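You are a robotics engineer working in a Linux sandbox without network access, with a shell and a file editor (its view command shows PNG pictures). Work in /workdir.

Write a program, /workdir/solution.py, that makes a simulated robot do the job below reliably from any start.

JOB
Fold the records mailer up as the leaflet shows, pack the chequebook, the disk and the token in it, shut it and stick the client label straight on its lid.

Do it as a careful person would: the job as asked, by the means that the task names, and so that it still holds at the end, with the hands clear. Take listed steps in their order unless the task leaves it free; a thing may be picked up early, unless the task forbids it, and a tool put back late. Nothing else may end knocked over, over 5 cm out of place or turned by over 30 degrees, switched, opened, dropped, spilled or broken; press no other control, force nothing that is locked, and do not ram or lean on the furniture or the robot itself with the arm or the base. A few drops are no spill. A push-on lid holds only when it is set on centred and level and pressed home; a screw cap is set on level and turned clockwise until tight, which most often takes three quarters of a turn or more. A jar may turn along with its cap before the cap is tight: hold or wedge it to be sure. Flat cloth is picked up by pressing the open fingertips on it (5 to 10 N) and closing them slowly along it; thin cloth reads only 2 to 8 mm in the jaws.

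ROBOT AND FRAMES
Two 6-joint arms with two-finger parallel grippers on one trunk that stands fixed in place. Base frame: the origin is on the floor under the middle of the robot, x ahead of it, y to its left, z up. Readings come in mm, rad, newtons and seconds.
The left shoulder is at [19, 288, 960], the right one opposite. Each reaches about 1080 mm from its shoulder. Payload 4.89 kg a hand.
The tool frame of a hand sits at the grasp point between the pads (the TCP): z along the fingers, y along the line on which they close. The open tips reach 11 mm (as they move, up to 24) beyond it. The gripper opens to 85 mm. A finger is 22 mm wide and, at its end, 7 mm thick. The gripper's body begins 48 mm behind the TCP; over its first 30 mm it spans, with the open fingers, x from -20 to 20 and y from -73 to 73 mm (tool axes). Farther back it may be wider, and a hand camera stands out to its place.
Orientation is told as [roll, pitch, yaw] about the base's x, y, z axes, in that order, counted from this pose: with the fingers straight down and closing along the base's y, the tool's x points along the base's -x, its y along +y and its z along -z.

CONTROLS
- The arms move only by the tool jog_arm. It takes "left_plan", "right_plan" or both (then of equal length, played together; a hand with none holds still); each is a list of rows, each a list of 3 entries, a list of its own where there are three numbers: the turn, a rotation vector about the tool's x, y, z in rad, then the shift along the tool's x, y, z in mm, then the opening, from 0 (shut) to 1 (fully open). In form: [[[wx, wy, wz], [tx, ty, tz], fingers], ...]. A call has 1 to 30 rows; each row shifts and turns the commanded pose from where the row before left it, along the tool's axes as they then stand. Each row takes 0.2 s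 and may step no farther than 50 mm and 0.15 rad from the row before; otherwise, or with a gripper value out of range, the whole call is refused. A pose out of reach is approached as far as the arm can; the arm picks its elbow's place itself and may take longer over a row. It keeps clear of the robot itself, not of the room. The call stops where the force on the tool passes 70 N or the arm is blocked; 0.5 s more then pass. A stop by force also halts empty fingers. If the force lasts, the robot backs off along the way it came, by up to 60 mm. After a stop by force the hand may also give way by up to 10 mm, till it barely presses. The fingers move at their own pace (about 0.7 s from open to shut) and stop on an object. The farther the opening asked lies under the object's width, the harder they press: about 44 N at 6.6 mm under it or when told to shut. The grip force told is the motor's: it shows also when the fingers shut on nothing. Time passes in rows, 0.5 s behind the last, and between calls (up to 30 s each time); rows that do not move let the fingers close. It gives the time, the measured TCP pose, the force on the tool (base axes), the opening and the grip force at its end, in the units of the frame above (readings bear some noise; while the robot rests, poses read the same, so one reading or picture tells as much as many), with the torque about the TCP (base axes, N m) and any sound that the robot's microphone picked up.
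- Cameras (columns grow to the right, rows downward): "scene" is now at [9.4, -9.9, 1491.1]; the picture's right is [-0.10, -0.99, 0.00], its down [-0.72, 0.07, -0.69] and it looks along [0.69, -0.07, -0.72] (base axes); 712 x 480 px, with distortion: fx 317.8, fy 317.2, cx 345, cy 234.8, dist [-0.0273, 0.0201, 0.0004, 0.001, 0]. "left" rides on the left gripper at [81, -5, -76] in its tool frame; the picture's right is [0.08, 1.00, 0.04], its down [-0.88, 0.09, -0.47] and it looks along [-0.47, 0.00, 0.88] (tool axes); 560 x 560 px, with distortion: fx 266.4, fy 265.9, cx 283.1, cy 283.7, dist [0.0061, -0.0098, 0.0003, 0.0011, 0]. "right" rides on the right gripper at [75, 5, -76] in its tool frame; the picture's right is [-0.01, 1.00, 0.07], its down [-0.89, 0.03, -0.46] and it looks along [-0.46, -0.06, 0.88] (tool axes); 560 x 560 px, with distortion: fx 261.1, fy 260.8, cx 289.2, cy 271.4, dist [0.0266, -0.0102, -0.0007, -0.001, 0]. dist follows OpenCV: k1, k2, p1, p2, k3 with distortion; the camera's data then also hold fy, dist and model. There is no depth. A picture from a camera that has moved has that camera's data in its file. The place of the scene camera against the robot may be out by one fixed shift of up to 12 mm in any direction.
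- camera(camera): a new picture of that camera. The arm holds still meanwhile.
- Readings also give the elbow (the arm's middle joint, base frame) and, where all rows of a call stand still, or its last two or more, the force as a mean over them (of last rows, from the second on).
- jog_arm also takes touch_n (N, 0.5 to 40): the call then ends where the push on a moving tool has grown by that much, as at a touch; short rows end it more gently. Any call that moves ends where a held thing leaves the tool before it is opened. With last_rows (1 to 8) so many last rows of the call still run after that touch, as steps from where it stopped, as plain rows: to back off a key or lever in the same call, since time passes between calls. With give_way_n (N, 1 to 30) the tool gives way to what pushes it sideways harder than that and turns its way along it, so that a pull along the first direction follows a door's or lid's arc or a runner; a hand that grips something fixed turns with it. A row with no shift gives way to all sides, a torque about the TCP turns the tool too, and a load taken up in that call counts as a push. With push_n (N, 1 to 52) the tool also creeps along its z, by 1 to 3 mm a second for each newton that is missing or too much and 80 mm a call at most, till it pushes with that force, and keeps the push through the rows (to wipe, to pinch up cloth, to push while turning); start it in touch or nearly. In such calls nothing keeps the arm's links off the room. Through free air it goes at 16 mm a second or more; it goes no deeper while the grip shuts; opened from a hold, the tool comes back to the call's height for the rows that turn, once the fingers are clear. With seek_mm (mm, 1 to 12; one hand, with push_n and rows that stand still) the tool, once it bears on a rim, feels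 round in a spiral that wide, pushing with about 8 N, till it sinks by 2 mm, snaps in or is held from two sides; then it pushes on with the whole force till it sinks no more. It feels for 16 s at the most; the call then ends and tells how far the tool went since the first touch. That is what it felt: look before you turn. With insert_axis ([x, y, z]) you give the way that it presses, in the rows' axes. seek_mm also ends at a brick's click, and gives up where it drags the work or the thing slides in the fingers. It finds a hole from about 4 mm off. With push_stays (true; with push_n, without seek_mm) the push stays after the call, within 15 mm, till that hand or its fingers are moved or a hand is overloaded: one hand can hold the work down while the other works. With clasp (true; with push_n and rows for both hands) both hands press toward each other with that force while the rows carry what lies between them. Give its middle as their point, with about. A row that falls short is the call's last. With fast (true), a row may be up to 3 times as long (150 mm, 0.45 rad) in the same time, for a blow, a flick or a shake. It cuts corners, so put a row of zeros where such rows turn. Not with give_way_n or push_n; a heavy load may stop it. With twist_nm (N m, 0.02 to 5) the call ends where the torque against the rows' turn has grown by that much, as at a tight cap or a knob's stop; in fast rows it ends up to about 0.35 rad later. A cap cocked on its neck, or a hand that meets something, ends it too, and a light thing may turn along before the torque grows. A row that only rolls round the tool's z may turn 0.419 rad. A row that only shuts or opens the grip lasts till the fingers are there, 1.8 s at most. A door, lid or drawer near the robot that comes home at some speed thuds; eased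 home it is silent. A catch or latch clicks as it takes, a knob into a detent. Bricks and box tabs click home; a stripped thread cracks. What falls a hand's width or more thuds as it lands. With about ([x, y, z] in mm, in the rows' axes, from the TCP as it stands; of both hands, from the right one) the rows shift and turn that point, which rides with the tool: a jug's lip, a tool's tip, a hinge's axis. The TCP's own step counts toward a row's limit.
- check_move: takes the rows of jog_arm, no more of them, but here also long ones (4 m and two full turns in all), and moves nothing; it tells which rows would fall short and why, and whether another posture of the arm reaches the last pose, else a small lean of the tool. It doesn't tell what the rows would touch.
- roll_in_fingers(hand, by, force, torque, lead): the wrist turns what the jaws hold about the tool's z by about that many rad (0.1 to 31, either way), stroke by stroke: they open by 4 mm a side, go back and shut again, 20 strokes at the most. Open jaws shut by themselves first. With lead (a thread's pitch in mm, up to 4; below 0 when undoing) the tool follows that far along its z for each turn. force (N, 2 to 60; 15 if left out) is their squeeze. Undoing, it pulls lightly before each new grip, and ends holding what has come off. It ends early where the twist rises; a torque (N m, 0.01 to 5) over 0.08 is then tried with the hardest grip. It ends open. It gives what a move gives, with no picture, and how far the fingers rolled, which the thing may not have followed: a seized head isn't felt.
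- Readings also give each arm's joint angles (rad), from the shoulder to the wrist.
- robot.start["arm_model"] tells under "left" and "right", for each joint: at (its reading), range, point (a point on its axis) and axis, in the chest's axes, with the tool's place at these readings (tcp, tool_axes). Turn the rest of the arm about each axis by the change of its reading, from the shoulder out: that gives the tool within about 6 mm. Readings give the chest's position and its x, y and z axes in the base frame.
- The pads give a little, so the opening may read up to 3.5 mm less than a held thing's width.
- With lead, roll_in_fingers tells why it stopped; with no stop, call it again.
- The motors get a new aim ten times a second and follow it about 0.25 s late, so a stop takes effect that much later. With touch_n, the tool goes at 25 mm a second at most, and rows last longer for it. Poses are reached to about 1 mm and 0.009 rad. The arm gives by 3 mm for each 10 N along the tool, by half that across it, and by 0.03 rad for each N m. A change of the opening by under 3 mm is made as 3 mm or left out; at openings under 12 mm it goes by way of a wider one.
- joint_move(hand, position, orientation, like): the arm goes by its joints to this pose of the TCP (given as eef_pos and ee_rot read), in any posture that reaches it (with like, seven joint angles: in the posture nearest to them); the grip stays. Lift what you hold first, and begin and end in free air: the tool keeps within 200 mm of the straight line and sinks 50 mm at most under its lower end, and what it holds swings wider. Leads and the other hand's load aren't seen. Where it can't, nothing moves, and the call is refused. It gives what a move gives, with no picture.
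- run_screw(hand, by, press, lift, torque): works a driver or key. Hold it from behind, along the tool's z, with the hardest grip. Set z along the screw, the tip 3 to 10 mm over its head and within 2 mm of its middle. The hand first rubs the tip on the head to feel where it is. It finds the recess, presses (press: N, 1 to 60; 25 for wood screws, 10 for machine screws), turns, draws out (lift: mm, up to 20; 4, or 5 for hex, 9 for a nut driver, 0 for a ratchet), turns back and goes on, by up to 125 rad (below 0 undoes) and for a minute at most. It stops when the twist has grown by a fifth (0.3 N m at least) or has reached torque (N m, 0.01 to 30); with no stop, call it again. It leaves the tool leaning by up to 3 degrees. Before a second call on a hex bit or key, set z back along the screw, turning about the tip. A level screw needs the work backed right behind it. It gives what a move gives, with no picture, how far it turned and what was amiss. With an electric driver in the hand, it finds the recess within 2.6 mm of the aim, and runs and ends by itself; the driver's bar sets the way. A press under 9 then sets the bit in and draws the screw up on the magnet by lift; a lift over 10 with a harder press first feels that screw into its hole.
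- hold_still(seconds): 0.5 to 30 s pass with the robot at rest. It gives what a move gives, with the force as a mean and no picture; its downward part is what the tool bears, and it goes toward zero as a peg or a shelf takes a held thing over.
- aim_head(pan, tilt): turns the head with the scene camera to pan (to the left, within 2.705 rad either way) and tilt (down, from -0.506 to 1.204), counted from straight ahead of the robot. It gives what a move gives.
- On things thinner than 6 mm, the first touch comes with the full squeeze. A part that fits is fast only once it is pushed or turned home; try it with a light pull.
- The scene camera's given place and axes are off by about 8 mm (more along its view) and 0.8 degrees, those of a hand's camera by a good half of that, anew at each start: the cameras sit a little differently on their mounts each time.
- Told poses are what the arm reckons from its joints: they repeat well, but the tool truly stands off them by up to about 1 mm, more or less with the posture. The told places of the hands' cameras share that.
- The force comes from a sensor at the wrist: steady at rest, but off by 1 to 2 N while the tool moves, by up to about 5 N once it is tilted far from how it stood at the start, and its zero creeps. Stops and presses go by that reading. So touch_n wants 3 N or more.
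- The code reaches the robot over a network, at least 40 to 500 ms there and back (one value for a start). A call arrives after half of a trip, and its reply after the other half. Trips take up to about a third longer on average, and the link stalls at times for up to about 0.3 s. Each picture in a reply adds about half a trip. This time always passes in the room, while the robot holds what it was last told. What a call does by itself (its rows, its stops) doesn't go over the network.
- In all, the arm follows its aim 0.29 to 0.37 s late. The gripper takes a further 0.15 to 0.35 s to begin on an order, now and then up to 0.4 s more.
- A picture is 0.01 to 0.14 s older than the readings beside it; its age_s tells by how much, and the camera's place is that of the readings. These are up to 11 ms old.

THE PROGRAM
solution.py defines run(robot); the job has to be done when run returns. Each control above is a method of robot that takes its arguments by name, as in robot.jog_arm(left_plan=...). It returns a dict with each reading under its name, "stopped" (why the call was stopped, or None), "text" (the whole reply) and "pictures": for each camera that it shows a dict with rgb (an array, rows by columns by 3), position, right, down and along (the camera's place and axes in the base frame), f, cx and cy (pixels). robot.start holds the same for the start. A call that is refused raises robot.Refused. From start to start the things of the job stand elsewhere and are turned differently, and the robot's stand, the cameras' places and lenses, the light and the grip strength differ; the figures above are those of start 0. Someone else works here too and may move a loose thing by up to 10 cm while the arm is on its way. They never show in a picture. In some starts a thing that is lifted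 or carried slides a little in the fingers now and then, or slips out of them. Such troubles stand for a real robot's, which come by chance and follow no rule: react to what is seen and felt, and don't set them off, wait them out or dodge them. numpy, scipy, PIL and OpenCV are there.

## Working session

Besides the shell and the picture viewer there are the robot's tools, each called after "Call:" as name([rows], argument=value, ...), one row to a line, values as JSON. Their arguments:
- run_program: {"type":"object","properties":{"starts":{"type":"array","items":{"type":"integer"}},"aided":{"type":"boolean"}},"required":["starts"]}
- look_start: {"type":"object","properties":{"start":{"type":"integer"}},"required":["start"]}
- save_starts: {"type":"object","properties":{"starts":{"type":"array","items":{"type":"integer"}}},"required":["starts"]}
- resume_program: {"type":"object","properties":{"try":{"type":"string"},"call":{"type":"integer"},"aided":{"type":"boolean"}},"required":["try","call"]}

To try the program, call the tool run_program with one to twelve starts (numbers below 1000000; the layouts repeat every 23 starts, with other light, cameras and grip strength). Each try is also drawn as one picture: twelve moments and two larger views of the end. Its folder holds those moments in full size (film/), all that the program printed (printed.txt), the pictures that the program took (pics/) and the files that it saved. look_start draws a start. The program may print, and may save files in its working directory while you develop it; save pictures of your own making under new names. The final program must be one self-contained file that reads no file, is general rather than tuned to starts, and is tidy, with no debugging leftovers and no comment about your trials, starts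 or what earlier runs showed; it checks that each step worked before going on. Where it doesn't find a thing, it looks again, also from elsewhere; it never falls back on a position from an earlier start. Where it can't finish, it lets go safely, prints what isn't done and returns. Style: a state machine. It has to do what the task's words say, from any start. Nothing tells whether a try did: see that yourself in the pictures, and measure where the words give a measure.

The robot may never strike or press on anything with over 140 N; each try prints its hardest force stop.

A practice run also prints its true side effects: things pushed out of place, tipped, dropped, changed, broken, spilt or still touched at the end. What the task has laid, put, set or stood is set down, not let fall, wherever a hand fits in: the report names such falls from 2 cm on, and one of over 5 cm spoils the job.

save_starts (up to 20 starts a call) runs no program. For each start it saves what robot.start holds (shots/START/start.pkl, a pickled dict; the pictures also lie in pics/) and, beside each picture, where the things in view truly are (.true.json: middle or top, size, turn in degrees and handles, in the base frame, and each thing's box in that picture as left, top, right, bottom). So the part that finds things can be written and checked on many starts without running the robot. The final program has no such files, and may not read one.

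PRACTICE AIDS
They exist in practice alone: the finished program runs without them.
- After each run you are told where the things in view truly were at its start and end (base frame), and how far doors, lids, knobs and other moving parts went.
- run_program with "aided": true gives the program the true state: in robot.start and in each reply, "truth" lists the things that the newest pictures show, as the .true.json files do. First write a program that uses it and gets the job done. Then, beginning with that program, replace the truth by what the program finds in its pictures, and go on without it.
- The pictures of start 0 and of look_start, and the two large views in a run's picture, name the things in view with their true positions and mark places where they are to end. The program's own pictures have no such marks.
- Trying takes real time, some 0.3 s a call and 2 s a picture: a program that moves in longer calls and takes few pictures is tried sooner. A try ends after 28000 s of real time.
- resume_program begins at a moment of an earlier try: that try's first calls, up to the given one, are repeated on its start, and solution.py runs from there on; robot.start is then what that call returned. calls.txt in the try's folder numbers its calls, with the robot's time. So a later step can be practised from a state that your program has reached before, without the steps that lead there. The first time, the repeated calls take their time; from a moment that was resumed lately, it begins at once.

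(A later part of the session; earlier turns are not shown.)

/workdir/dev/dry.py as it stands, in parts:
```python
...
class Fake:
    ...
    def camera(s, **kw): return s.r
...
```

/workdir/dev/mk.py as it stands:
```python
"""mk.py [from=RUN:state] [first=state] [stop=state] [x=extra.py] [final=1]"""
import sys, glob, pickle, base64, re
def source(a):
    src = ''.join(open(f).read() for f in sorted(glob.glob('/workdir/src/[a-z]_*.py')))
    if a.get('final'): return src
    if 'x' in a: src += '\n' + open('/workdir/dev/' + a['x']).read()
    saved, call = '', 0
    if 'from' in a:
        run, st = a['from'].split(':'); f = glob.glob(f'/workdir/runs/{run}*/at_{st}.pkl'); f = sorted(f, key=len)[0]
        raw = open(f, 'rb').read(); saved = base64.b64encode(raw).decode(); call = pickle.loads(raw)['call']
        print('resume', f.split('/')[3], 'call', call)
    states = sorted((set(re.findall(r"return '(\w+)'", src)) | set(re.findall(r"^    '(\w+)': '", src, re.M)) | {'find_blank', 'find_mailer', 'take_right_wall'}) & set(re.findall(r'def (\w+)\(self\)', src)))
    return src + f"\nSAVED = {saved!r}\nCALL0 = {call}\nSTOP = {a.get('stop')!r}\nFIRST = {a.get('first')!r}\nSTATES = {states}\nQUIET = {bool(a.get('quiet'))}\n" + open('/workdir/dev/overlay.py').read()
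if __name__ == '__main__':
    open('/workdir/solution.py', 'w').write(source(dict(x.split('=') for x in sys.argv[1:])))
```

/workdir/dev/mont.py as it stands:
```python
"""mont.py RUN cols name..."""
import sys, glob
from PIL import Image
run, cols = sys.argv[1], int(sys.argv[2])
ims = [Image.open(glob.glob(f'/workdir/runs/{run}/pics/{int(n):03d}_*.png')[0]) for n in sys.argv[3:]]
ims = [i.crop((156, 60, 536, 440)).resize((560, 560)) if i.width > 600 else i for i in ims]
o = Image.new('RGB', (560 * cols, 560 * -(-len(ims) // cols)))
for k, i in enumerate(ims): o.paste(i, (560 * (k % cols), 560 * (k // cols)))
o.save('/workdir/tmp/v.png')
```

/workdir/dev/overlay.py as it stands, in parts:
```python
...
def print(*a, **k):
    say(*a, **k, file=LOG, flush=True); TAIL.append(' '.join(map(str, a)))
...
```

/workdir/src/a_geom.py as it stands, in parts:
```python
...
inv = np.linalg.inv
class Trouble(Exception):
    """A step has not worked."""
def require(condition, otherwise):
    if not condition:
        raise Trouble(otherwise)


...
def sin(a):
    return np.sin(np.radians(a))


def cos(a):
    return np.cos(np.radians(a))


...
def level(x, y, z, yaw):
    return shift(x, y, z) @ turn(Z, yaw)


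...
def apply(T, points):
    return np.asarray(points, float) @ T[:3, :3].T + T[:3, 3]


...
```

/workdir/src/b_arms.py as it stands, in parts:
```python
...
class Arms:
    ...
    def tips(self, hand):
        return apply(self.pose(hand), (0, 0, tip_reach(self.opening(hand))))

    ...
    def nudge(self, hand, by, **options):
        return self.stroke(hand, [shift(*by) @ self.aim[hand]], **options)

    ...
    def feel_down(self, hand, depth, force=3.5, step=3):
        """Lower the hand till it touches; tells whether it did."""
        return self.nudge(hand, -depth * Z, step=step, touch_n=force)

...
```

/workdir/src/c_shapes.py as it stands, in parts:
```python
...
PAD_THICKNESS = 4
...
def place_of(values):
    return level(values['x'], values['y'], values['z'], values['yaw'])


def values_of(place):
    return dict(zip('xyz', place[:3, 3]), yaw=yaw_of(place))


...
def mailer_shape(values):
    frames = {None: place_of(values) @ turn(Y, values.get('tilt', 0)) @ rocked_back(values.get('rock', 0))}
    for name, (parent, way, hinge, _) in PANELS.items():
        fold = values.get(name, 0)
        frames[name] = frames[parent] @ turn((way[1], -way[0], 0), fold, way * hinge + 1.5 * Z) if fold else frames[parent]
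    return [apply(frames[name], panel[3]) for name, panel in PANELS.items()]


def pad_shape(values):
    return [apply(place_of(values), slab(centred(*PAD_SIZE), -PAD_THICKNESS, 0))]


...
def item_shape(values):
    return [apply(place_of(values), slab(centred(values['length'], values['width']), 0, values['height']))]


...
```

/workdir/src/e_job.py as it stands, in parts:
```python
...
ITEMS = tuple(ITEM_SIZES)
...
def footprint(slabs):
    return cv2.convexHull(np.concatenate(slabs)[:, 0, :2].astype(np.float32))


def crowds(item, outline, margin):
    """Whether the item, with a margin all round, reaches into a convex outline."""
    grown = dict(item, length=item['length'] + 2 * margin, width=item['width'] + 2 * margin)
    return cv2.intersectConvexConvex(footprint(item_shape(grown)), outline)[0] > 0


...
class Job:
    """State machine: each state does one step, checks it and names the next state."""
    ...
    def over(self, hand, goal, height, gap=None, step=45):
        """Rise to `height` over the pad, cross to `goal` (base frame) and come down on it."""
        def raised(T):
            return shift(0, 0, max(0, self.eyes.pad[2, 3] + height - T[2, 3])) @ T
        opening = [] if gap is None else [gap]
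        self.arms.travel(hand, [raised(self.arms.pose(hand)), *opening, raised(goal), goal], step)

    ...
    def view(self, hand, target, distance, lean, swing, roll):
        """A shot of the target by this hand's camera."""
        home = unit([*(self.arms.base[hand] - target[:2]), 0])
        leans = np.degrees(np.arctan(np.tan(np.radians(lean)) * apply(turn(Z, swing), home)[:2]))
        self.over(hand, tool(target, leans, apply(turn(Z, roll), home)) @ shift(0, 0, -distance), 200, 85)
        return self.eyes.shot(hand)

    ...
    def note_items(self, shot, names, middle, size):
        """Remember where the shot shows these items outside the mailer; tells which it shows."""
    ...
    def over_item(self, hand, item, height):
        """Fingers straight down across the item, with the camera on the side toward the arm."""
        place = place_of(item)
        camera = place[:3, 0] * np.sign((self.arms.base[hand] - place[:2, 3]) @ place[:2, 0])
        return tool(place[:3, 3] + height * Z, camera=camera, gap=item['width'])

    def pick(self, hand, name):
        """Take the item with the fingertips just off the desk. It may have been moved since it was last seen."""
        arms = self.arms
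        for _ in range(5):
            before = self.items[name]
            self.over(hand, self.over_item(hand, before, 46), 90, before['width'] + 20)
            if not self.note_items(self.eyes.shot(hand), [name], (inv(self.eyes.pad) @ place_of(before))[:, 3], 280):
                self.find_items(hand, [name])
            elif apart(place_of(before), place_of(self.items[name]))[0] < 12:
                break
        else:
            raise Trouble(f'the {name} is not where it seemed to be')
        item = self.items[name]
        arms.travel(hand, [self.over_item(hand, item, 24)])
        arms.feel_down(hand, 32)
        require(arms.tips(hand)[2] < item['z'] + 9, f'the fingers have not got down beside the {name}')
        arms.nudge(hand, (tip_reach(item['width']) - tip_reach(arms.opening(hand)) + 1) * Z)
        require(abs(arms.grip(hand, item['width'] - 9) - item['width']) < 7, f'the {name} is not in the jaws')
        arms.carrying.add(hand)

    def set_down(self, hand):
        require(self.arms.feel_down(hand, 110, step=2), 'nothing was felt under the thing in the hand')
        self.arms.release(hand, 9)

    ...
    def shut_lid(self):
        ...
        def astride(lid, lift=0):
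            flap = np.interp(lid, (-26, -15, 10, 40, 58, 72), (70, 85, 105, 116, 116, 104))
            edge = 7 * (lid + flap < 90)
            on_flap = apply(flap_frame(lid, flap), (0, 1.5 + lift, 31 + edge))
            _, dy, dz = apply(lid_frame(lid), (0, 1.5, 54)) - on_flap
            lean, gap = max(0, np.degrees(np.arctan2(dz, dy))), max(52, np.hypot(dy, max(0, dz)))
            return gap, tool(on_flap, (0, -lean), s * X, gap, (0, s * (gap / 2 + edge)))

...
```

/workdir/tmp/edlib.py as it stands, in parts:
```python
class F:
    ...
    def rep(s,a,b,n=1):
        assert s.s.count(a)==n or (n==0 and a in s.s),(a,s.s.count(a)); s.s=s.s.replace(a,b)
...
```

Call:
run_program(starts=[83,75,86], aided=true)

```text
start 83: the program ran to its end; ended at 804 s after 390 calls; force stops 0; side effects: none; picture: runs/059_start83/film.png
truly, at the start (base frame, mm): records mailer middle [802.0, -279.0, 743.0], turned -46.0 degrees; chequebook middle [595.0, -4.0, 749.0], turned 6.0 degrees; records mailer inside top [805.0, -276.0, 744.0], turned -46.0 degrees; disk middle [813.0, 84.0, 749.0], turned -26.0 degrees; token middle [735.0, -13.0, 749.0], turned 158.0 degrees; client label middle [1075.0, -343.0, 812.0], turned -43.0 degrees; records mailer left front ear middle [657.0, -262.0, 743.0], turned to -0.0 degrees (shut 90.0, open 0.0); records mailer front wall middle [736.0, -344.0, 743.0], turned to 0.0 degrees (shut 90.0, open 0.0); records mailer left outer wall middle [715.0, -189.0, 743.0], turned to 0.0 degrees (shut 90.0, open 0.0); records mailer left wall top middle [688.0, -162.0, 743.0], turned to -0.0 degrees (shut 90.0, open 0.0); records mailer left inner wall middle [662.0, -135.0, 743.0], turned to -0.0 degrees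 (shut 90.0, open 0.0); records mailer right front ear middle [816.0, -425.0, 743.0], turned to -0.0 degrees (shut 90.0, open 0.0); records mailer left back ear middle [789.0, -133.0, 743.0], turned to 0.0 degrees (shut 90.0, open 0.0); records mailer right outer wall middle [890.0, -369.0, 743.0], turned to 0.0 degrees (shut 90.0, open 0.0); records mailer back wall middle [869.0, -213.0, 743.0], turned to -0.0 degrees (shut 90.0, open 0.0); blue desk pad middle [865.0, -209.0, 739.0], turned -43.0 degrees
truly, at the end (base frame, mm): client label middle [670.0, -84.0, 811.0], turned -87.0 degrees; records mailer left wall top middle [660.0, 21.0, 811.0], turned to 94.2 degrees (shut 90.0, open 0.0); records mailer right wall top middle [672.0, -154.0, 812.0], turned to 90.1 degrees (shut 90.0, open 0.0); records mailer left lid wing middle [662.0, 14.0, 784.0], turned to 88.6 degrees (shut 90.0, open 0.0); records mailer right lid wing middle [673.0, -146.0, 784.0], turned to 89.2 degrees (shut 90.0, open 0.0); records mailer left outer wall middle [660.0, 24.0, 777.0], turned to 89.6 degrees (shut 90.0, open 0.0); records mailer right outer wall middle [672.0, -157.0, 777.0], turned to 89.6 degrees (shut 90.0, open 0.0); records mailer right inner wall middle [671.0, -150.0, 778.0], turned to 89.3 degrees (shut 90.0, open 0.0); records mailer left inner wall middle [660.0, 18.0, 777.0], turned to 85.8 degrees (shut 90.0, open 0.0); records mailer lid middle [666.0, -66.0, 809.0], turned to 91.5 degrees (shut 90.0, open 0.0); records mailer front wall middle [606.0, -70.0, 777.0], turned to 89.4 degrees (shut 90.0, open 0.0); records mailer tuck flap middle [610.0, -70.0, 776.0], turned to 88.1 degrees (shut 90.0, open 0.0); records mailer back wall middle [724.0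, -62.0, 777.0], turned to 90.8 degrees (shut 90.0, open 0.0); blue desk pad middle [866.0, -209.0, 739.0], turned -43.0 degrees
truly, parts that move: records mailer left front ear turns from 90 (shut) to 0 (open) degrees: -0 at the start, -78.1 to 170.4 on the way, 89.5 at the end; records mailer front wall turns from 90 (shut) to 0 (open) degrees: 0 at the start, 0 to 161.5 on the way, 89.4 at the end; records mailer left outer wall turns from 90 (shut) to 0 (open) degrees: 0 at the start, 0 to 90.4 on the way, 89.6 at the end; records mailer left wall top turns from 90 (shut) to 0 (open) degrees: -0 at the start, -0 to 99 on the way, 94.2 at the end; records mailer left inner wall turns from 90 (shut) to 0 (open) degrees: -0 at the start, -0 to 109.6 on the way, 85.8 at the end; records mailer right front ear turns from 90 (shut) to 0 (open) degrees: -0 at the start, -78.1 to 172 on the way, 89.5 at the end; records mailer left back ear turns from 90 (shut) to 0 (open) degrees: 0 at the start, -70.3 to 167.2 on the way, 89.5 at the end; records mailer right outer wall turns from 90 (shut) to 0 (open) degrees: 0 at the start, 0 to 90.4 on the way, 89.6 at the end
== press_label call 366 t=769

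start 75: the program ran to its end; ended at 835 s after 388 calls; force stops 0; side effects: none; picture: runs/059_start75/film.png
truly, at the start (base frame, mm): records mailer middle [813.0, -333.0, 738.0], turned -20.0 degrees; chequebook middle [693.0, 60.0, 745.0], turned -140.0 degrees; records mailer inside top [815.0, -329.0, 740.0], turned -20.0 degrees; disk middle [518.0, -89.0, 744.0], turned -139.0 degrees; token middle [788.0, 31.0, 745.0], turned -38.0 degrees; client label middle [1088.0, -377.0, 807.0], turned -39.0 degrees; records mailer left front ear middle [675.0, -382.0, 738.0], turned to -0.0 degrees (shut 90.0, open 0.0); records mailer left inner wall middle [624.0, -266.0, 738.0], turned to -0.0 degrees (shut 90.0, open 0.0); records mailer left wall top middle [659.0, -278.0, 738.0], turned to -0.0 degrees (shut 90.0, open 0.0); records mailer left outer wall middle [695.0, -291.0, 738.0], turned to 0.0 degrees (shut 90.0, open 0.0); records mailer front wall middle [782.0, -421.0, 738.0], turned to 0.0 degrees (shut 90.0, open 0.0); records mailer left back ear middle [737.0, -208.0, 738.0], turned to 0.0 degrees (shut 90.0, open 0.0)
truly, at the end (base frame, mm): client label middle [666.0, -151.0, 807.0], turned -82.0 degrees; records mailer right wall top middle [671.0, -220.0, 807.0], turned to 91.0 degrees (shut 90.0, open 0.0); records mailer left wall top middle [648.0, -46.0, 807.0], turned to 94.2 degrees (shut 90.0, open 0.0); records mailer right lid wing middle [672.0, -212.0, 779.0], turned to 89.2 degrees (shut 90.0, open 0.0); records mailer left lid wing middle [651.0, -53.0, 779.0], turned to 88.6 degrees (shut 90.0, open 0.0); records mailer right outer wall middle [672.0, -223.0, 773.0], turned to 89.6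 degrees (shut 90.0, open 0.0); records mailer left outer wall middle [648.0, -43.0, 773.0], turned to 89.6 degrees (shut 90.0, open 0.0); records mailer right inner wall middle [671.0, -216.0, 773.0], turned to 88.4 degrees (shut 90.0, open 0.0); records mailer left inner wall middle [649.0, -50.0, 773.0], turned to 85.7 degrees (shut 90.0, open 0.0); records mailer lid middle [660.0, -133.0, 805.0], turned to 91.5 degrees (shut 90.0, open 0.0); records mailer front wall middle [601.0, -141.0, 773.0], turned to 89.4 degrees (shut 90.0, open 0.0); records mailer tuck flap middle [604.0, -141.0, 772.0], turned to 88.1 degrees (shut 90.0, open 0.0); records mailer back wall middle [718.0, -125.0, 773.0], turned to 90.8 degrees (shut 90.0, open 0.0); blue desk pad middle [869.0, -258.0, 735.0], turned -39.0 degrees
truly, parts that move: records mailer left front ear turns from 90 (shut) to 0 (open) degrees: -0 at the start, -75.2 to 172 on the way, 89.5 at the end; records mailer left inner wall turns from 90 (shut) to 0 (open) degrees: -0 at the start, -0 to 108.4 on the way, 85.7 at the end; records mailer left wall top turns from 90 (shut) to 0 (open) degrees: -0 at the start, -0 to 99.7 on the way, 94.2 at the end; records mailer left outer wall turns from 90 (shut) to 0 (open) degrees: 0 at the start, 0 to 90.4 on the way, 89.6 at the end; records mailer front wall turns from 90 (shut) to 0 (open) degrees: 0 at the start, 0 to 161.1 on the way, 89.4 at the end; records mailer left back ear turns from 90 (shut) to 0 (open) degrees: 0 at the start, -60.2 to 166.9 on the way, 89.5 at the end; records mailer back wall turns from 90 (shut) to 0 (open) degrees: -0 at the start, -0.5 to 157.2 on the way, 90.8 at the end; records mailer left lid wing turns from 90 (shut) to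 0 (open) degrees: 0 at the start, 0 to 161.5 on the way, 88.6 at the end
== press_label call 364 t=797

start 86: the program ran to its end; ended at 734 s after 383 calls; force stops 0; side effects: none; picture: runs/059_start86/film.png
truly, at the start (base frame, mm): records mailer middle [790.0, -317.0, 738.0], turned -35.0 degrees; chequebook middle [735.0, -46.0, 744.0], turned -30.0 degrees; records mailer inside top [792.0, -313.0, 739.0], turned -35.0 degrees; disk middle [577.0, -46.0, 745.0], turned -87.0 degrees; token middle [725.0, 77.0, 744.0], turned 27.0 degrees; client label middle [1065.0, -371.0, 807.0], turned -40.0 degrees; records mailer left front ear middle [644.0, -326.0, 738.0], turned to -0.0 degrees (shut 90.0, open 0.0); records mailer front wall middle [736.0, -393.0, 738.0], turned to 0.0 degrees (shut 90.0, open 0.0); records mailer right front ear middle [829.0, -458.0, 738.0], turned to -0.0 degrees (shut 90.0, open 0.0); records mailer left outer wall middle [688.0, -244.0, 738.0], turned to 0.0 degrees (shut 90.0, open 0.0); records mailer left wall top middle [657.0, -222.0, 738.0], turned to -0.0 degrees (shut 90.0, open 0.0); records mailer left inner wall middle [627.0, -200.0, 738.0], turned to -0.0 degrees (shut 90.0, open 0.0); records mailer right outer wall middle [892.0, -389.0, 738.0], turned to 0.0 degrees (shut 90.0, open 0.0); records mailer left back ear middle [751.0, -176.0, 738.0], turned to 0.0 degrees (shut 90.0, open 0.0); records mailer back wall middle [844.0, -240.0, 738.0], turned to -0.0 degrees (shut 90.0, open 0.0); blue desk pad middle [848.0, -248.0, 734.0], turned -40.0 degrees
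truly, at the end (base frame, mm): client label middle [655.0, -128.0, 806.0], turned -81.0 degrees; records mailer left wall top middle [634.0, -24.0, 807.0], turned to 93.9 degrees (shut 90.0, open 0.0); records mailer right wall top middle [661.0, -197.0, 807.0], turned to 90.7 degrees (shut 90.0, open 0.0); records mailer left lid wing middle [637.0, -31.0, 779.0], turned to 88.6 degrees (shut 90.0, open 0.0); records mailer left outer wall middle [633.0, -21.0, 772.0], turned to 89.6 degrees (shut 90.0, open 0.0); records mailer right lid wing middle [661.0, -189.0, 779.0], turned to 89.2 degrees (shut 90.0, open 0.0); records mailer left inner wall middle [634.0, -28.0, 772.0], turned to 85.9 degrees (shut 90.0, open 0.0); records mailer right outer wall middle [662.0, -201.0, 772.0], turned to 89.6 degrees (shut 90.0, open 0.0); records mailer right inner wall middle [661.0, -194.0, 773.0], turned to 88.7 degrees (shut 90.0, open 0.0); records mailer lid middle [648.0, -111.0, 804.0], turned to 91.5 degrees (shut 90.0, open 0.0); records mailer front wall middle [589.0, -120.0, 772.0], turned to 89.5 degrees (shut 90.0, open 0.0); records mailer tuck flap middle [592.0, -119.0, 771.0], turned to 88.1 degrees (shut 90.0, open 0.0); records mailer back wall middle [705.0, -102.0, 772.0], turned to 90.8 degrees (shut 90.0, open 0.0); blue desk pad middle [849.0, -248.0, 734.0], turned -40.0 degrees
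truly, parts that move: records mailer left front ear turns from 90 (shut) to 0 (open) degrees: -0 at the start, -78.7 to 170.5 on the way, 89.5 at the end; records mailer front wall turns from 90 (shut) to 0 (open) degrees: 0 at the start, 0 to 161.6 on the way, 89.5 at the end; records mailer right front ear turns from 90 (shut) to 0 (open) degrees: -0 at the start, -78.7 to 171.8 on the way, 89.5 at the end; records mailer left outer wall turns from 90 (shut) to 0 (open) degrees: 0 at the start, 0 to 90.4 on the way, 89.6 at the end; records mailer left wall top turns from 90 (shut) to 0 (open) degrees: -0 at the start, -0 to 97.8 on the way, 93.9 at the end; records mailer left inner wall turns from 90 (shut) to 0 (open) degrees: -0 at the start, -0 to 108.9 on the way, 85.9 at the end; records mailer right outer wall turns from 90 (shut) to 0 (open) degrees: 0 at the start, 0 to 90.4 on the way, 89.6 at the end; records mailer left back ear turns from 90 (shut) to 0 (open) degrees: 0 at the start, -76.3 to 165.2 on the way, 89.5 at the end
== press_label call 359 t=703
```

```bash
cd /workdir && for s in 83 75; do sed -n '/== shut_lid/,/== fetch_label/p' runs/059_start$s/log.txt | cut -c1-200; done; ls runs/057_start75/pics | grep png | sed -n '52,100p' | tr '\n' ' '
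```

```text
== shut_lid call 326 t=673
329 EYE mailer match 0.85 moved 0.3 -0.0 y-0.1 err -0.7 1.3 0.6 y0.4 Lid=-24 Tk=65 LW=85 RW=86
330 shut_lid:17 R -1,135,219 F-1,0,1 g51.9 M(-1,1,1 y0 t0) 
331 hold_wall:3 L -94,-28,82 F0,-4,-1 g0.0 
332 hold_wall:4 L -93,-28,73 F-1,-5,23 g0.0 
333 shut_lid:19 R 0,8,148 F1,0,5 g52.8 Lid=27 Tk=109 LT=94.1 LI=86.3 
334 shut_lid:19 R 0,-16,102 F1,0,6 g61.2 Lid=56 Tk=112 LW=88 RW=88 LT=94.6 LI=85.8 
335 shut_lid:20 R -0,-24,84 F1,0,4 g66.1 Lid=69 Tk=104 
336 shut_lid:21 R -0,-36,80 F0,0,4 g86.1 Lid=76 Tk=101 
337 shut_lid:22 R -0,-38,75 F1,0,4 g85.5 Lid=87 Tk=92 
338 shut_lid:23 R -0,-41,94 F0,0,0 g0.0 
339 shut_lid:24 R 0,-41,70 F0,1,3 g0.0 Lid=90 Tk=90 
340 stand_by:3 R 165,-71,292 F1,-1,1 g85.3 
341 stand_by:3 L -94,-28,83 F0,-4,-1 g0.0 
342 stand_by:3 L -174,-62,292 F-1,-2,0 g84.7 
345 EYE mailer match 0.91 moved -0.2 0.3 y0.0 err -0.6 1.1 0.6 y0.4 Lid=95 Tk=83 LW=78 RW=85
== fetch_label call 345 t=714
== shut_lid call 321 t=692
324 EYE mailer match 0.89 moved 0.3 -0.0 y0.0 err -0.7 0.2 -0.7 y0.5 Lid=-23 Tk=65 LW=84 RW=84
325 shut_lid:17 R -0,133,218 F0,0,1 g52.5 M(-1,0,-1 y0 t0) 
326 shut_lid:17 R -0,136,219 F0,-1,1 g52.5 
327 hold_wall:3 L -95,-28,82 F1,0,0 g0.0 
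328 hold_wall:4 L -94,-28,72 F0,-3,24 g0.0 
329 hold_wall:4 L -94,-28,72 F-1,0,24 g0.0 
330 shut_lid:19 R 1,8,148 F0,0,4 g52.5 Lid=26 Tk=109 LT=93.6 LI=86.7 
331 shut_lid:19 R 1,-15,100 F0,-2,6 g59.2 Lid=56 Tk=116 LW=89 RW=88 LT=94.6 LI=85.7 
332 shut_lid:20 R 1,-23,84 F0,-2,6 g62.9 Lid=69 Tk=107 
333 shut_lid:21 R 1,-35,80 F-2,0,5 g85.3 Lid=75 Tk=102 
334 shut_lid:22 R 1,-36,76 F0,1,6 g85.5 Lid=85 Tk=94 
335 shut_lid:23 R 0,-43,93 F0,0,1 g0.0 
336 shut_lid:23 R 0,-42,95 F0,0,0 g0.0 
337 shut_lid:24 R 0,-41,71 F0,0,2 g0.0 Lid=90 Tk=90 
338 stand_by:3 R 167,-71,292 F-1,1,1 g85.3 
339 stand_by:3 L -94,-29,82 F0,-1,0 g0.0 
340 stand_by:3 L -173,-66,293 F0,-1,0 g84.7 
343 EYE mailer match 0.91 moved -0.1 -0.2 y0.1 err -0.6 0.4 -0.7 y0.4 Lid=94 Tk=84 LW=77 RW=85
== fetch_label call 343 t=739
319_right.png 326_right.png 332_right.png 334_right.png 336_right.png 343_scene.png 344_left.png 345_right.png 348_right.png 350_right.png 352_right.png 358_scene.png 359_left.png 360_right.png 363_right.png 365_right.png 367_right.png 374_right.png 380_right.png 382_right.png 384_right.png 386_right.png 393_right.png 398_right.png 402_scene.png 403_left.png 404_right.png 420_scene.png 421_left.png 422_right.png 424_scene.png 426_right.png 428_right.png 435_left.png 446_right.png 464_right.png 466_scene.png 467_left.png 468_right.png 
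```

```bash
cd /workdir && grep -h -A3 "^[0-9]* shut_lid:2[0-9]" runs/05[45]*/log.txt | grep -E "shut_lid:(19|20|21|22) " | cut -c1-150 | head -64
```

```text
309 shut_lid:20 R 0,-37,80 F1,-1,3 g85.1 Lid=76 Tk=100 
310 shut_lid:21 R 0,-38,76 F1,0,3 g85.1 Lid=87 Tk=93 
311 shut_lid:22 R -1,-42,93 F0,-1,0 g0.0 
312 shut_lid:22 R 1,-42,95 F0,0,0 g0.0 
309 shut_lid:20 R -0,-36,79 F2,1,3 g85.1 Lid=77 Tk=100 
310 shut_lid:21 R -0,-38,74 F0,0,4 g85.1 Lid=88 Tk=91 
311 shut_lid:22 R 0,-42,94 F1,0,0 g0.0 
331 shut_lid:20 R -0,-37,79 F0,0,3 g85.6 Lid=77 Tk=100 
332 shut_lid:21 R -0,-38,75 F1,-1,3 g85.6 Lid=87 Tk=93 
333 shut_lid:22 R 0,-42,93 F0,0,0 g0.0 
312 shut_lid:20 R 1,-36,78 F0,-1,3 g85.0 Lid=77 Tk=100 
313 shut_lid:21 R 1,-37,74 F1,0,2 g85.8 Lid=89 Tk=91 
314 shut_lid:22 R 0,-41,94 F0,-1,0 g0.0 
303 shut_lid:20 L -0,-36,79 F1,0,4 g85.2 Lid=77 Tk=100 
304 shut_lid:21 L -0,-37,74 F1,0,4 g85.2 Lid=87 Tk=92 RW=89 
305 shut_lid:22 L 0,-42,94 F0,0,1 g0.0 
317 shut_lid:20 R 1,-36,79 F0,1,3 g85.3 Lid=77 Tk=100 
318 shut_lid:21 R 1,-37,74 F0,0,3 g85.3 Lid=88 Tk=92 
319 shut_lid:22 R 0,-42,94 F0,0,1 g0.0 Lid=79 Tk=98 
338 shut_lid:20 L -1,-36,78 F-1,-1,4 g85.7 Lid=77 Tk=100 RT=89.7 
339 shut_lid:21 L -1,-37,74 F1,-1,3 g85.7 Lid=88 Tk=92 
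340 shut_lid:22 L 0,-42,94 F0,0,0 g0.0 
312 shut_lid:20 R 1,-37,79 F0,-1,4 g85.3 Lid=78 Tk=100 
313 shut_lid:21 R 1,-38,75 F1,-1,3 g85.5 Lid=88 Tk=92 
314 shut_lid:22 R 1,-42,94 F0,0,1 g0.0 
365 shut_lid:20 R 0,-35,79 F-2,4,3 g85.1 Lid=76 Tk=101 
366 shut_lid:21 R -0,-36,74 F1,0,4 g85.6 Lid=88 Tk=92 LW=88 
367 shut_lid:22 R 0,-42,94 F-1,1,0 g0.0 
339 shut_lid:20 R 1,-36,80 F1,2,3 g85.3 M(-1,0,-1 y0 t0) Lid=76 Tk=101 
340 shut_lid:21 R 1,-38,75 F0,0,4 g85.3 Lid=88 Tk=92 
341 shut_lid:22 R -0,-42,94 F0,0,0 g0.0 
324 shut_lid:20 R 0,-36,79 F2,2,2 g85.2 M(-1,0,-1 y0 t0) Lid=77 Tk=100 
325 shut_lid:21 R -0,-37,74 F1,1,3 g85.2 Lid=88 Tk=91 
326 shut_lid:22 R 0,-42,94 F0,-1,0 g0.0 M(-1,1,-1 y0 t0) Lid=78 Tk=99 
317 shut_lid:20 R 1,-36,78 F0,0,2 g85.4 Lid=78 Tk=99 
318 shut_lid:21 R 1,-38,74 F0,-1,3 g85.4 Lid=88 Tk=92 
319 shut_lid:22 R -0,-42,94 F0,0,0 g0.0 Lid=78 Tk=100 
325 shut_lid:20 R 0,-36,79 F0,2,4 g85.3 Lid=77 Tk=100 
326 shut_lid:21 R 1,-36,75 F1,1,4 g85.7 Lid=86 Tk=93 
327 shut_lid:22 R 1,-43,93 F0,0,0 g0.0 
328 shut_lid:22 R -1,-42,95 F0,1,0 g0.0 
313 shut_lid:20 R 0,-35,79 F-1,1,5 g85.7 Lid=76 Tk=101 
314 shut_lid:21 R 0,-37,75 F1,1,6 g85.7 Lid=87 Tk=92 
315 shut_lid:22 R 0,-42,93 F-1,0,1 g0.0 
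316 shut_lid:22 R 1,-42,95 F0,0,1 g0.0 
```

```bash
cd /workdir && python3 dev/mont.py 057_start75 3 332 334 336 348 350 352 363 365 367 && cat > solution.py <<'EOF'
def run(robot):
    r = robot.start
    print({k: r[k] for k in r if k.startswith('right_') and 'joint' not in k})
    T = {}
    for c in ('scene', 'left', 'right'):
        T.update({t['name']: t for t in robot.camera(camera=c)['truth']})
    print({k: v.get('now', v['centre']) for k, v in T.items()})
EOF
```

```text
(no output)
```

View /workdir/tmp/v.png

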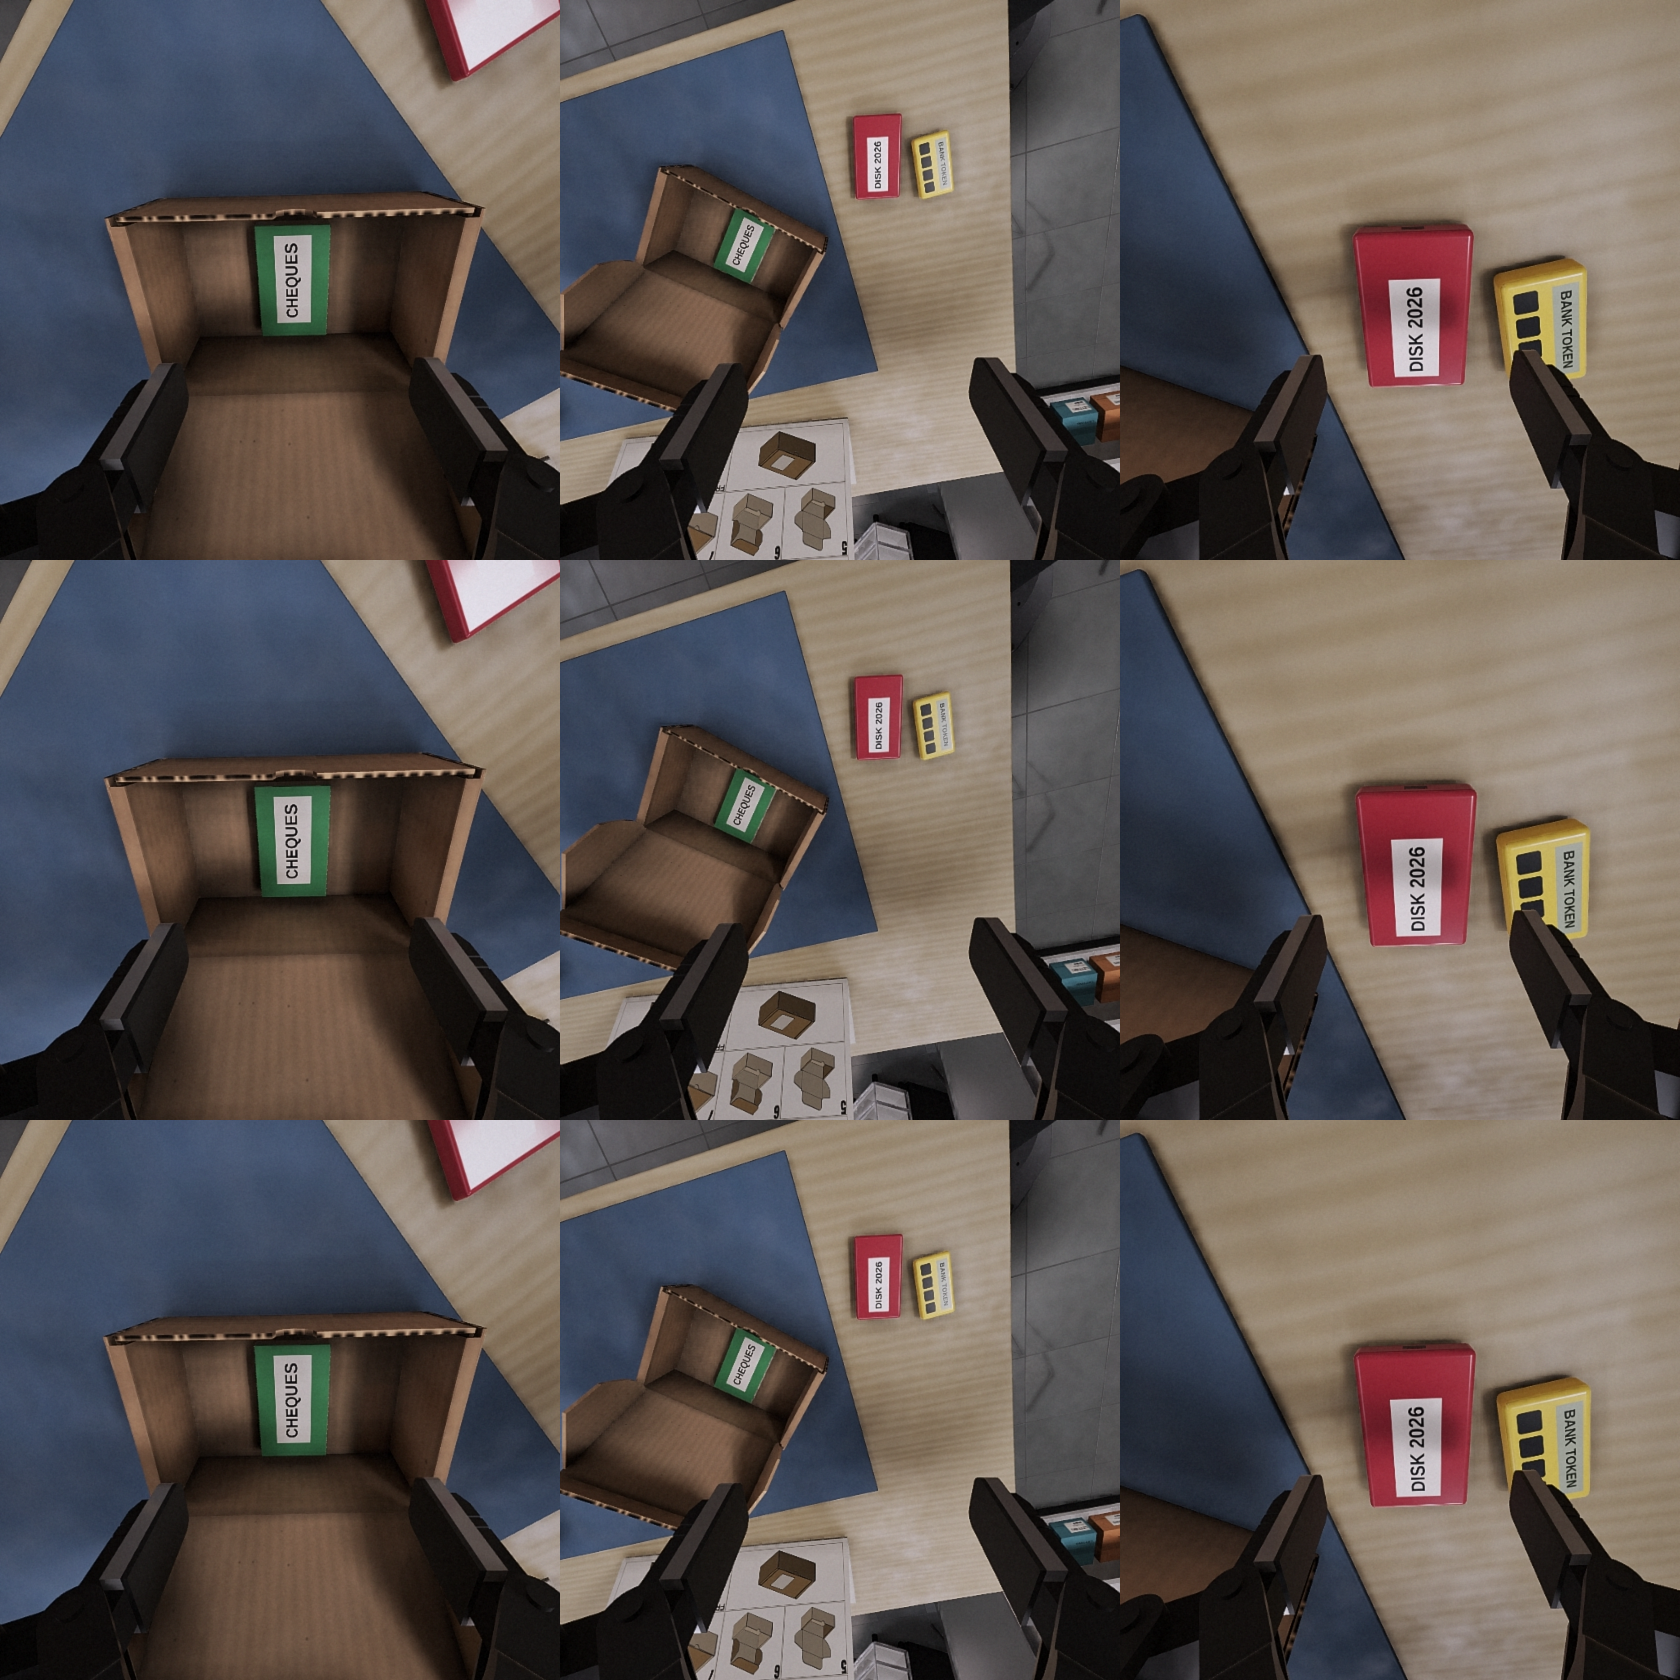

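Call:
resume_program(try="057_start83", call=334, aided=true)

```text
start 83: the program crashed; ended at 702 s after 3 calls; force stops 0; side effects: records lid is still touched; records flap is still touched; records left dust is still touched; records left side is still touched; records left roll is still touched; picture: runs/060_start83/film.png
truly, at the start (base frame, mm): records mailer middle [802.0, -279.0, 743.0], turned -46.0 degrees; chequebook middle [595.0, -4.0, 749.0], turned 6.0 degrees; records mailer inside top [805.0, -276.0, 744.0], turned -46.0 degrees; disk middle [813.0, 84.0, 749.0], turned -26.0 degrees; token middle [735.0, -13.0, 749.0], turned 158.0 degrees; client label middle [1075.0, -343.0, 812.0], turned -43.0 degrees; records mailer left front ear middle [657.0, -262.0, 743.0], turned to -0.0 degrees (shut 90.0, open 0.0); records mailer front wall middle [736.0, -344.0, 743.0], turned to 0.0 degrees (shut 90.0, open 0.0); records mailer left outer wall middle [715.0, -189.0, 743.0], turned to 0.0 degrees (shut 90.0, open 0.0); records mailer left wall top middle [688.0, -162.0, 743.0], turned to -0.0 degrees (shut 90.0, open 0.0); records mailer left inner wall middle [662.0, -135.0, 743.0], turned to -0.0 degrees (shut 90.0, open 0.0); records mailer right front ear middle [816.0, -425.0, 743.0], turned to -0.0 degrees (shut 90.0, open 0.0); records mailer left back ear middle [789.0, -133.0, 743.0], turned to 0.0 degrees (shut 90.0, open 0.0); records mailer right outer wall middle [890.0, -369.0, 743.0], turned to 0.0 degrees (shut 90.0, open 0.0); records mailer back wall middle [869.0, -213.0, 743.0], turned to -0.0 degrees (shut 90.0, open 0.0); blue desk pad middle [865.0, -209.0, 739.0], turned -43.0 degrees
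truly, at the end (base frame, mm): records mailer middle [664.0, -66.0, 743.0], turned -87.0 degrees; token middle [666.0, -66.0, 784.0], turned -177.0 degrees; client label middle [1076.0, -343.0, 812.0], turned -43.0 degrees; records mailer lid middle [673.0, -66.0, 842.0], turned to 56.9 degrees (shut 90.0, open 0.0); records mailer tuck flap middle [621.0, -69.0, 842.0], turned to 113.8 degrees (shut 90.0, open 0.0); records mailer left lid wing middle [655.0, 13.0, 820.0], turned to 88.7 degrees (shut 90.0, open 0.0); records mailer left wall top middle [660.0, 21.0, 811.0], turned to 94.5 degrees (shut 90.0, open 0.0); records mailer left outer wall middle [660.0, 24.0, 777.0], turned to 90.0 degrees (shut 90.0, open 0.0); records mailer right lid wing middle [664.0, -147.0, 820.0], turned to 88.5 degrees (shut 90.0, open 0.0); records mailer front wall middle [605.0, -69.0, 777.0], turned to 89.5 degrees (shut 90.0, open 0.0); records mailer right wall top middle [669.0, -154.0, 812.0], turned to 90.5 degrees (shut 90.0, open 0.0); records mailer back wall middle [723.0, -63.0, 777.0], turned to 91.1 degrees (shut 90.0, open 0.0); records mailer right inner wall middle [669.0, -150.0, 778.0], turned to 89.0 degrees (shut 90.0, open 0.0); records mailer right front ear middle [636.0, -155.0, 776.0], turned to 89.5 degrees (shut 90.0, open 0.0); records mailer right outer wall middle [669.0, -157.0, 777.0], turned to 89.6 degrees (shut 90.0, open 0.0); blue desk pad middle [866.0, -209.0, 739.0], turned -43.0 degrees
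truly, parts that move: records mailer left front ear turns from 90 (shut) to 0 (open) degrees: -0 at the start, -78 to 172 on the way, 89.6 at the end; records mailer front wall turns from 90 (shut) to 0 (open) degrees: 0 at the start, 0 to 161.5 on the way, 89.5 at the end; records mailer left outer wall turns from 90 (shut) to 0 (open) degrees: 0 at the start, 0 to 90.4 on the way, 90 at the end; records mailer left wall top turns from 90 (shut) to 0 (open) degrees: -0 at the start, -0 to 98.1 on the way, 94.5 at the end; records mailer left inner wall turns from 90 (shut) to 0 (open) degrees: -0 at the start, -0 to 115.9 on the way, 85.9 at the end; records mailer right front ear turns from 90 (shut) to 0 (open) degrees: -0 at the start, -78 to 170.9 on the way, 89.5 at the end; records mailer left back ear turns from 90 (shut) to 0 (open) degrees: 0 at the start, -64.4 to 167.1 on the way, 89.6 at the end; records mailer right outer wall turns from 90 (shut) to 0 (open) degrees: 0 at the start, 0 to 90.4 on the way, 89.6 at the end
{'right_eef_pos': [646.7, -67.5, 858.7], 'right_ee_rot': [-0.04, 0.0, 1.621], 'right_contact_force': [0.4, -0.4, 5.3], 'right_moment': [0.04, -0.16, 0.05], 'right_finger_gap': 61.5, 'right_gripper_force': 4.6, 'right_elbow': [280.2, -333.1, 1313.2]}
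Traceback (most recent call last):
  File "solution.py", line 7, in run
    print({k: v.get('now', v['centre']) for k, v in T.items()})
                           ~^^^^^^^^^^
KeyError: 'centre'
```

```bash
cd /workdir && cat > solution.py <<'EOF'
def run(robot):
    r = robot.start
    print({k: r[k] for k in r if k.startswith('right_') and 'joint' not in k}, r['stopped'])
    for c in ('scene', 'left', 'right'):
        robot.camera(camera=c)
EOF
```

```text
(no output)
```

Call:
resume_program(try="057_start83", call=335, aided=true)

```text
start 83: the program ran to its end; ended at 705 s after 3 calls; force stops 0; side effects: records lid is still touched; records flap is still touched; records left side is still touched; records left roll is still touched; picture: runs/061_start83/film.png
truly, at the start (base frame, mm): records mailer middle [802.0, -279.0, 743.0], turned -46.0 degrees; chequebook middle [595.0, -4.0, 749.0], turned 6.0 degrees; records mailer inside top [805.0, -276.0, 744.0], turned -46.0 degrees; disk middle [813.0, 84.0, 749.0], turned -26.0 degrees; token middle [735.0, -13.0, 749.0], turned 158.0 degrees; client label middle [1075.0, -343.0, 812.0], turned -43.0 degrees; records mailer left front ear middle [657.0, -262.0, 743.0], turned to -0.0 degrees (shut 90.0, open 0.0); records mailer front wall middle [736.0, -344.0, 743.0], turned to 0.0 degrees (shut 90.0, open 0.0); records mailer left outer wall middle [715.0, -189.0, 743.0], turned to 0.0 degrees (shut 90.0, open 0.0); records mailer left wall top middle [688.0, -162.0, 743.0], turned to -0.0 degrees (shut 90.0, open 0.0); records mailer left inner wall middle [662.0, -135.0, 743.0], turned to -0.0 degrees (shut 90.0, open 0.0); records mailer right front ear middle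 [816.0, -425.0, 743.0], turned to -0.0 degrees (shut 90.0, open 0.0); records mailer left back ear middle [789.0, -133.0, 743.0], turned to 0.0 degrees (shut 90.0, open 0.0); records mailer right outer wall middle [890.0, -369.0, 743.0], turned to 0.0 degrees (shut 90.0, open 0.0); records mailer back wall middle [869.0, -213.0, 743.0], turned to -0.0 degrees (shut 90.0, open 0.0); blue desk pad middle [865.0, -209.0, 739.0], turned -43.0 degrees
truly, at the end (base frame, mm): records mailer middle [665.0, -66.0, 743.0], turned -87.0 degrees; client label middle [1076.0, -343.0, 812.0], turned -43.0 degrees; records mailer tuck flap middle [609.0, -69.0, 828.0], turned to 96.9 degrees (shut 90.0, open 0.0); records mailer lid middle [670.0, -66.0, 835.0], turned to 65.5 degrees (shut 90.0, open 0.0); records mailer left lid wing middle [656.0, 14.0, 811.0], turned to 88.4 degrees (shut 90.0, open 0.0); records mailer left wall top middle [660.0, 21.0, 811.0], turned to 94.5 degrees (shut 90.0, open 0.0); records mailer left outer wall middle [660.0, 24.0, 777.0], turned to 90.0 degrees (shut 90.0, open 0.0); records mailer front wall middle [606.0, -69.0, 777.0], turned to 91.1 degrees (shut 90.0, open 0.0); records mailer right lid wing middle [664.0, -146.0, 811.0], turned to 88.7 degrees (shut 90.0, open 0.0); records mailer right wall top middle [669.0, -154.0, 812.0], turned to 90.4 degrees (shut 90.0, open 0.0); records mailer back wall middle [723.0, -63.0, 777.0], turned to 90.6 degrees (shut 90.0, open 0.0); records mailer right inner wall middle [669.0, -150.0, 778.0], turned to 89.0 degrees (shut 90.0, open 0.0); records mailer right front ear middle [637.0, -155.0, 775.0], turned to 89.5 degrees (shut 90.0, open 0.0); records mailer right outer wall middle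 [669.0, -157.0, 777.0], turned to 89.6 degrees (shut 90.0, open 0.0); blue desk pad middle [866.0, -209.0, 739.0], turned -43.0 degrees
truly, parts that move: records mailer left front ear turns from 90 (shut) to 0 (open) degrees: -0 at the start, -0 to -0 on the way, -0 at the end; records mailer front wall turns from 90 (shut) to 0 (open) degrees: 0 at the start, 0 to 91.1 on the way, 91.1 at the end; records mailer left outer wall turns from 90 (shut) to 0 (open) degrees: 0 at the start, 0 to 90 on the way, 90 at the end; records mailer left wall top turns from 90 (shut) to 0 (open) degrees: -0 at the start, -0 to 94.5 on the way, 94.5 at the end; records mailer left inner wall turns from 90 (shut) to 0 (open) degrees: -0 at the start, -0 to -0 on the way, -0 at the end; records mailer right front ear turns from 90 (shut) to 0 (open) degrees: -0 at the start, -0 to 89.5 on the way, 89.5 at the end; records mailer left back ear turns from 90 (shut) to 0 (open) degrees: 0 at the start, 0 to 0 on the way, 0 at the end; records mailer right outer wall turns from 90 (shut) to 0 (open) degrees: 0 at the start, 0 to 89.6 on the way, 89.6 at the end
{'right_eef_pos': [635.1, -68.0, 843.9], 'right_ee_rot': [-0.213, -0.005, 1.621], 'right_contact_force': [-7.4, -2.2, 12.6], 'right_moment': [0.21, 0.37, 0.04], 'right_finger_gap': 67.3, 'right_gripper_force': 9.5, 'right_elbow': [267.2, -332.1, 1321.2]} None
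```

```bash
cd /workdir && cat > tmp/ed.py <<'EOF'
from edlib import *
with F('src/e_job.py') as f:
    f.rep("(-26, -15, 10, 40, 58, 72), (70, 85, 105, 116, 116, 104)", "(-26, -15, 10, 40, 66, 72), (70, 85, 105, 116, 119, 104)")
    f.rep('''        require(arms.tips(hand)[2] < item['z'] + 9, f'the fingers have not got down beside the {name}')
''', '''        if arms.tips(hand)[2] > item['z'] + 9:
            self.drag_clear(hand, name)
            raise Trouble(f'the fingers had no room beside the {name}')
''')
    f.rep('''    def set_down(self, hand):
''', '''    def roomy_place(self, item, neighbours):
        """The nearest place, on the item's own level, that leaves the fingers room on both its sides."""
        others = [footprint(item_shape(other)) for other in neighbours]
        steps = [footprint(pad_shape(values_of(self.pad))), footprint(mailer_shape({**self.folds, **values_of(self.box)}))]
        others += [step for step in steps if not crowds(item, step, -3)]
        for distance, way in product(range(10, 91, 10), range(0, 360, 30)):
            moved = dict(item, x=item['x'] + distance * cos(way), y=item['y'] + distance * sin(way))
            jaws = dict(moved, length=22, width=item['width'] + 36)
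            on_desk = (inv(self.eyes.pad) @ place_of(moved))[0, 3] > self.desk_edge + 40
            if on_desk and not any(crowds(moved, other, 0) or crowds(jaws, other, 4) for other in others):
                return moved
        raise Trouble('there is no room round the items')

    def drag_clear(self, hand, name):
        """Slide the item away from its neighbours, under the fingertips."""
        middle = place_of(self.items[name])[:3, 3]
        seen = self.note_items(self.view(hand, middle, 250, 0, 0, 0), ITEMS, apply(inv(self.eyes.pad), middle), 360)
        item = dict(self.items[name], width=20)
        place = self.roomy_place(self.items[name], [seen[other] for other in seen if other != name])
        self.over(hand, self.over_item(hand, item, 42), 90, item['width'])
        self.arms.feel_down(hand, 32, 6)
        self.arms.nudge(hand, (place_of(place) - place_of(item))[:3, 3] - 2 * Z, step=4)

    def set_down(self, hand):
''')
EOF
PYTHONPATH=tmp python3 tmp/ed.py && cat dev/inject.py dev/mk_inject.py
```

```text
PLAN = {-0.182: [['lock_left_wall', 'reach', 1]], -0.044: [['roll_right_wall', 'stroke', 3], ['shut_lid', 'stroke', 1]], -0.215: [['roll_right_wall', 'free_tabs', 1]], -0.25: [['roll_left_wall', 'stroke', 3], ['shut_lid', 'stroke', 2]], -0.302: [['break_creases', 'stroke', 2], ['raise_back_wall', 'stand_by', 1], ['raise_front_wall', 'stand_by', 1], ['fold_right_ears', 'fold_ears', 1]], -0.143: [['square_walls', 'stroke', 3], ['fold_wings', 'stroke', 2], ['break_creases', 'stand_by', 1]]}

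def _inject(fn):
    old = getattr(Job, fn)
    def new(self, *a, **k):
        out = old(self, *a, **k); f = sys._getframe(); names = []
        while f: names.append(f.f_code.co_name); f = f.f_back
        for p in PLAN.get(round(self.robot.start['head pan, tilt'][0], 3), []):
            if p[0] in names and p[1] == fn:
                p[2] -= 1
                if p[2] == 0: raise Trouble('injected')
        return out
    setattr(Job, fn, new)
for _f in {p[1] for v in PLAN.values() for p in v}: _inject(_f)
"""mk_inject.py START:state:function:n ... : raise Trouble once after the n-th call of Job/Arms.function within the state"""
import sys, pickle
plan = {}
for a in sys.argv[1:]:
    n, st, fn, k = a.split(':'); key = round(pickle.load(open(f'/workdir/shots/{n}/start.pkl', 'rb'))['head pan, tilt'][0], 3)
    plan.setdefault(key, []).append([st, fn, int(k)])
open('/workdir/dev/inject.py', 'w').write(f'PLAN = {plan}\n' + '''
def _inject(fn):
    old = getattr(Job, fn)
    def new(self, *a, **k):
        out = old(self, *a, **k); f = sys._getframe(); names = []
        while f: names.append(f.f_code.co_name); f = f.f_back
        for p in PLAN.get(round(self.robot.start['head pan, tilt'][0], 3), []):
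            if p[0] in names and p[1] == fn:
                p[2] -= 1
                if p[2] == 0: raise Trouble('injected')
        return out
    setattr(Job, fn, new)
for _f in {p[1] for v in PLAN.values() for p in v}: _inject(_f)
''')
```

```bash
cd /workdir && python3 dev/mk_inject.py 10:roll_right_wall:free_tabs:1 14:fold_wings:stroke:2 && cat dev/inject.py > dev/x_tight.py && cat >> dev/x_tight.py <<'EOF'

def _tight(self, hand, name):
    y = {'chequebook': -70, 'disk': -7, 'token': -128}[name]
    return dict(self.items[name], **values_of(self.eyes.pad @ level(-450, y, -PAD_THICKNESS, 0)))
Job.parking_place = _tight
EOF
python3 dev/mk.py x=x_tight.py
```

```text
(no output)
```

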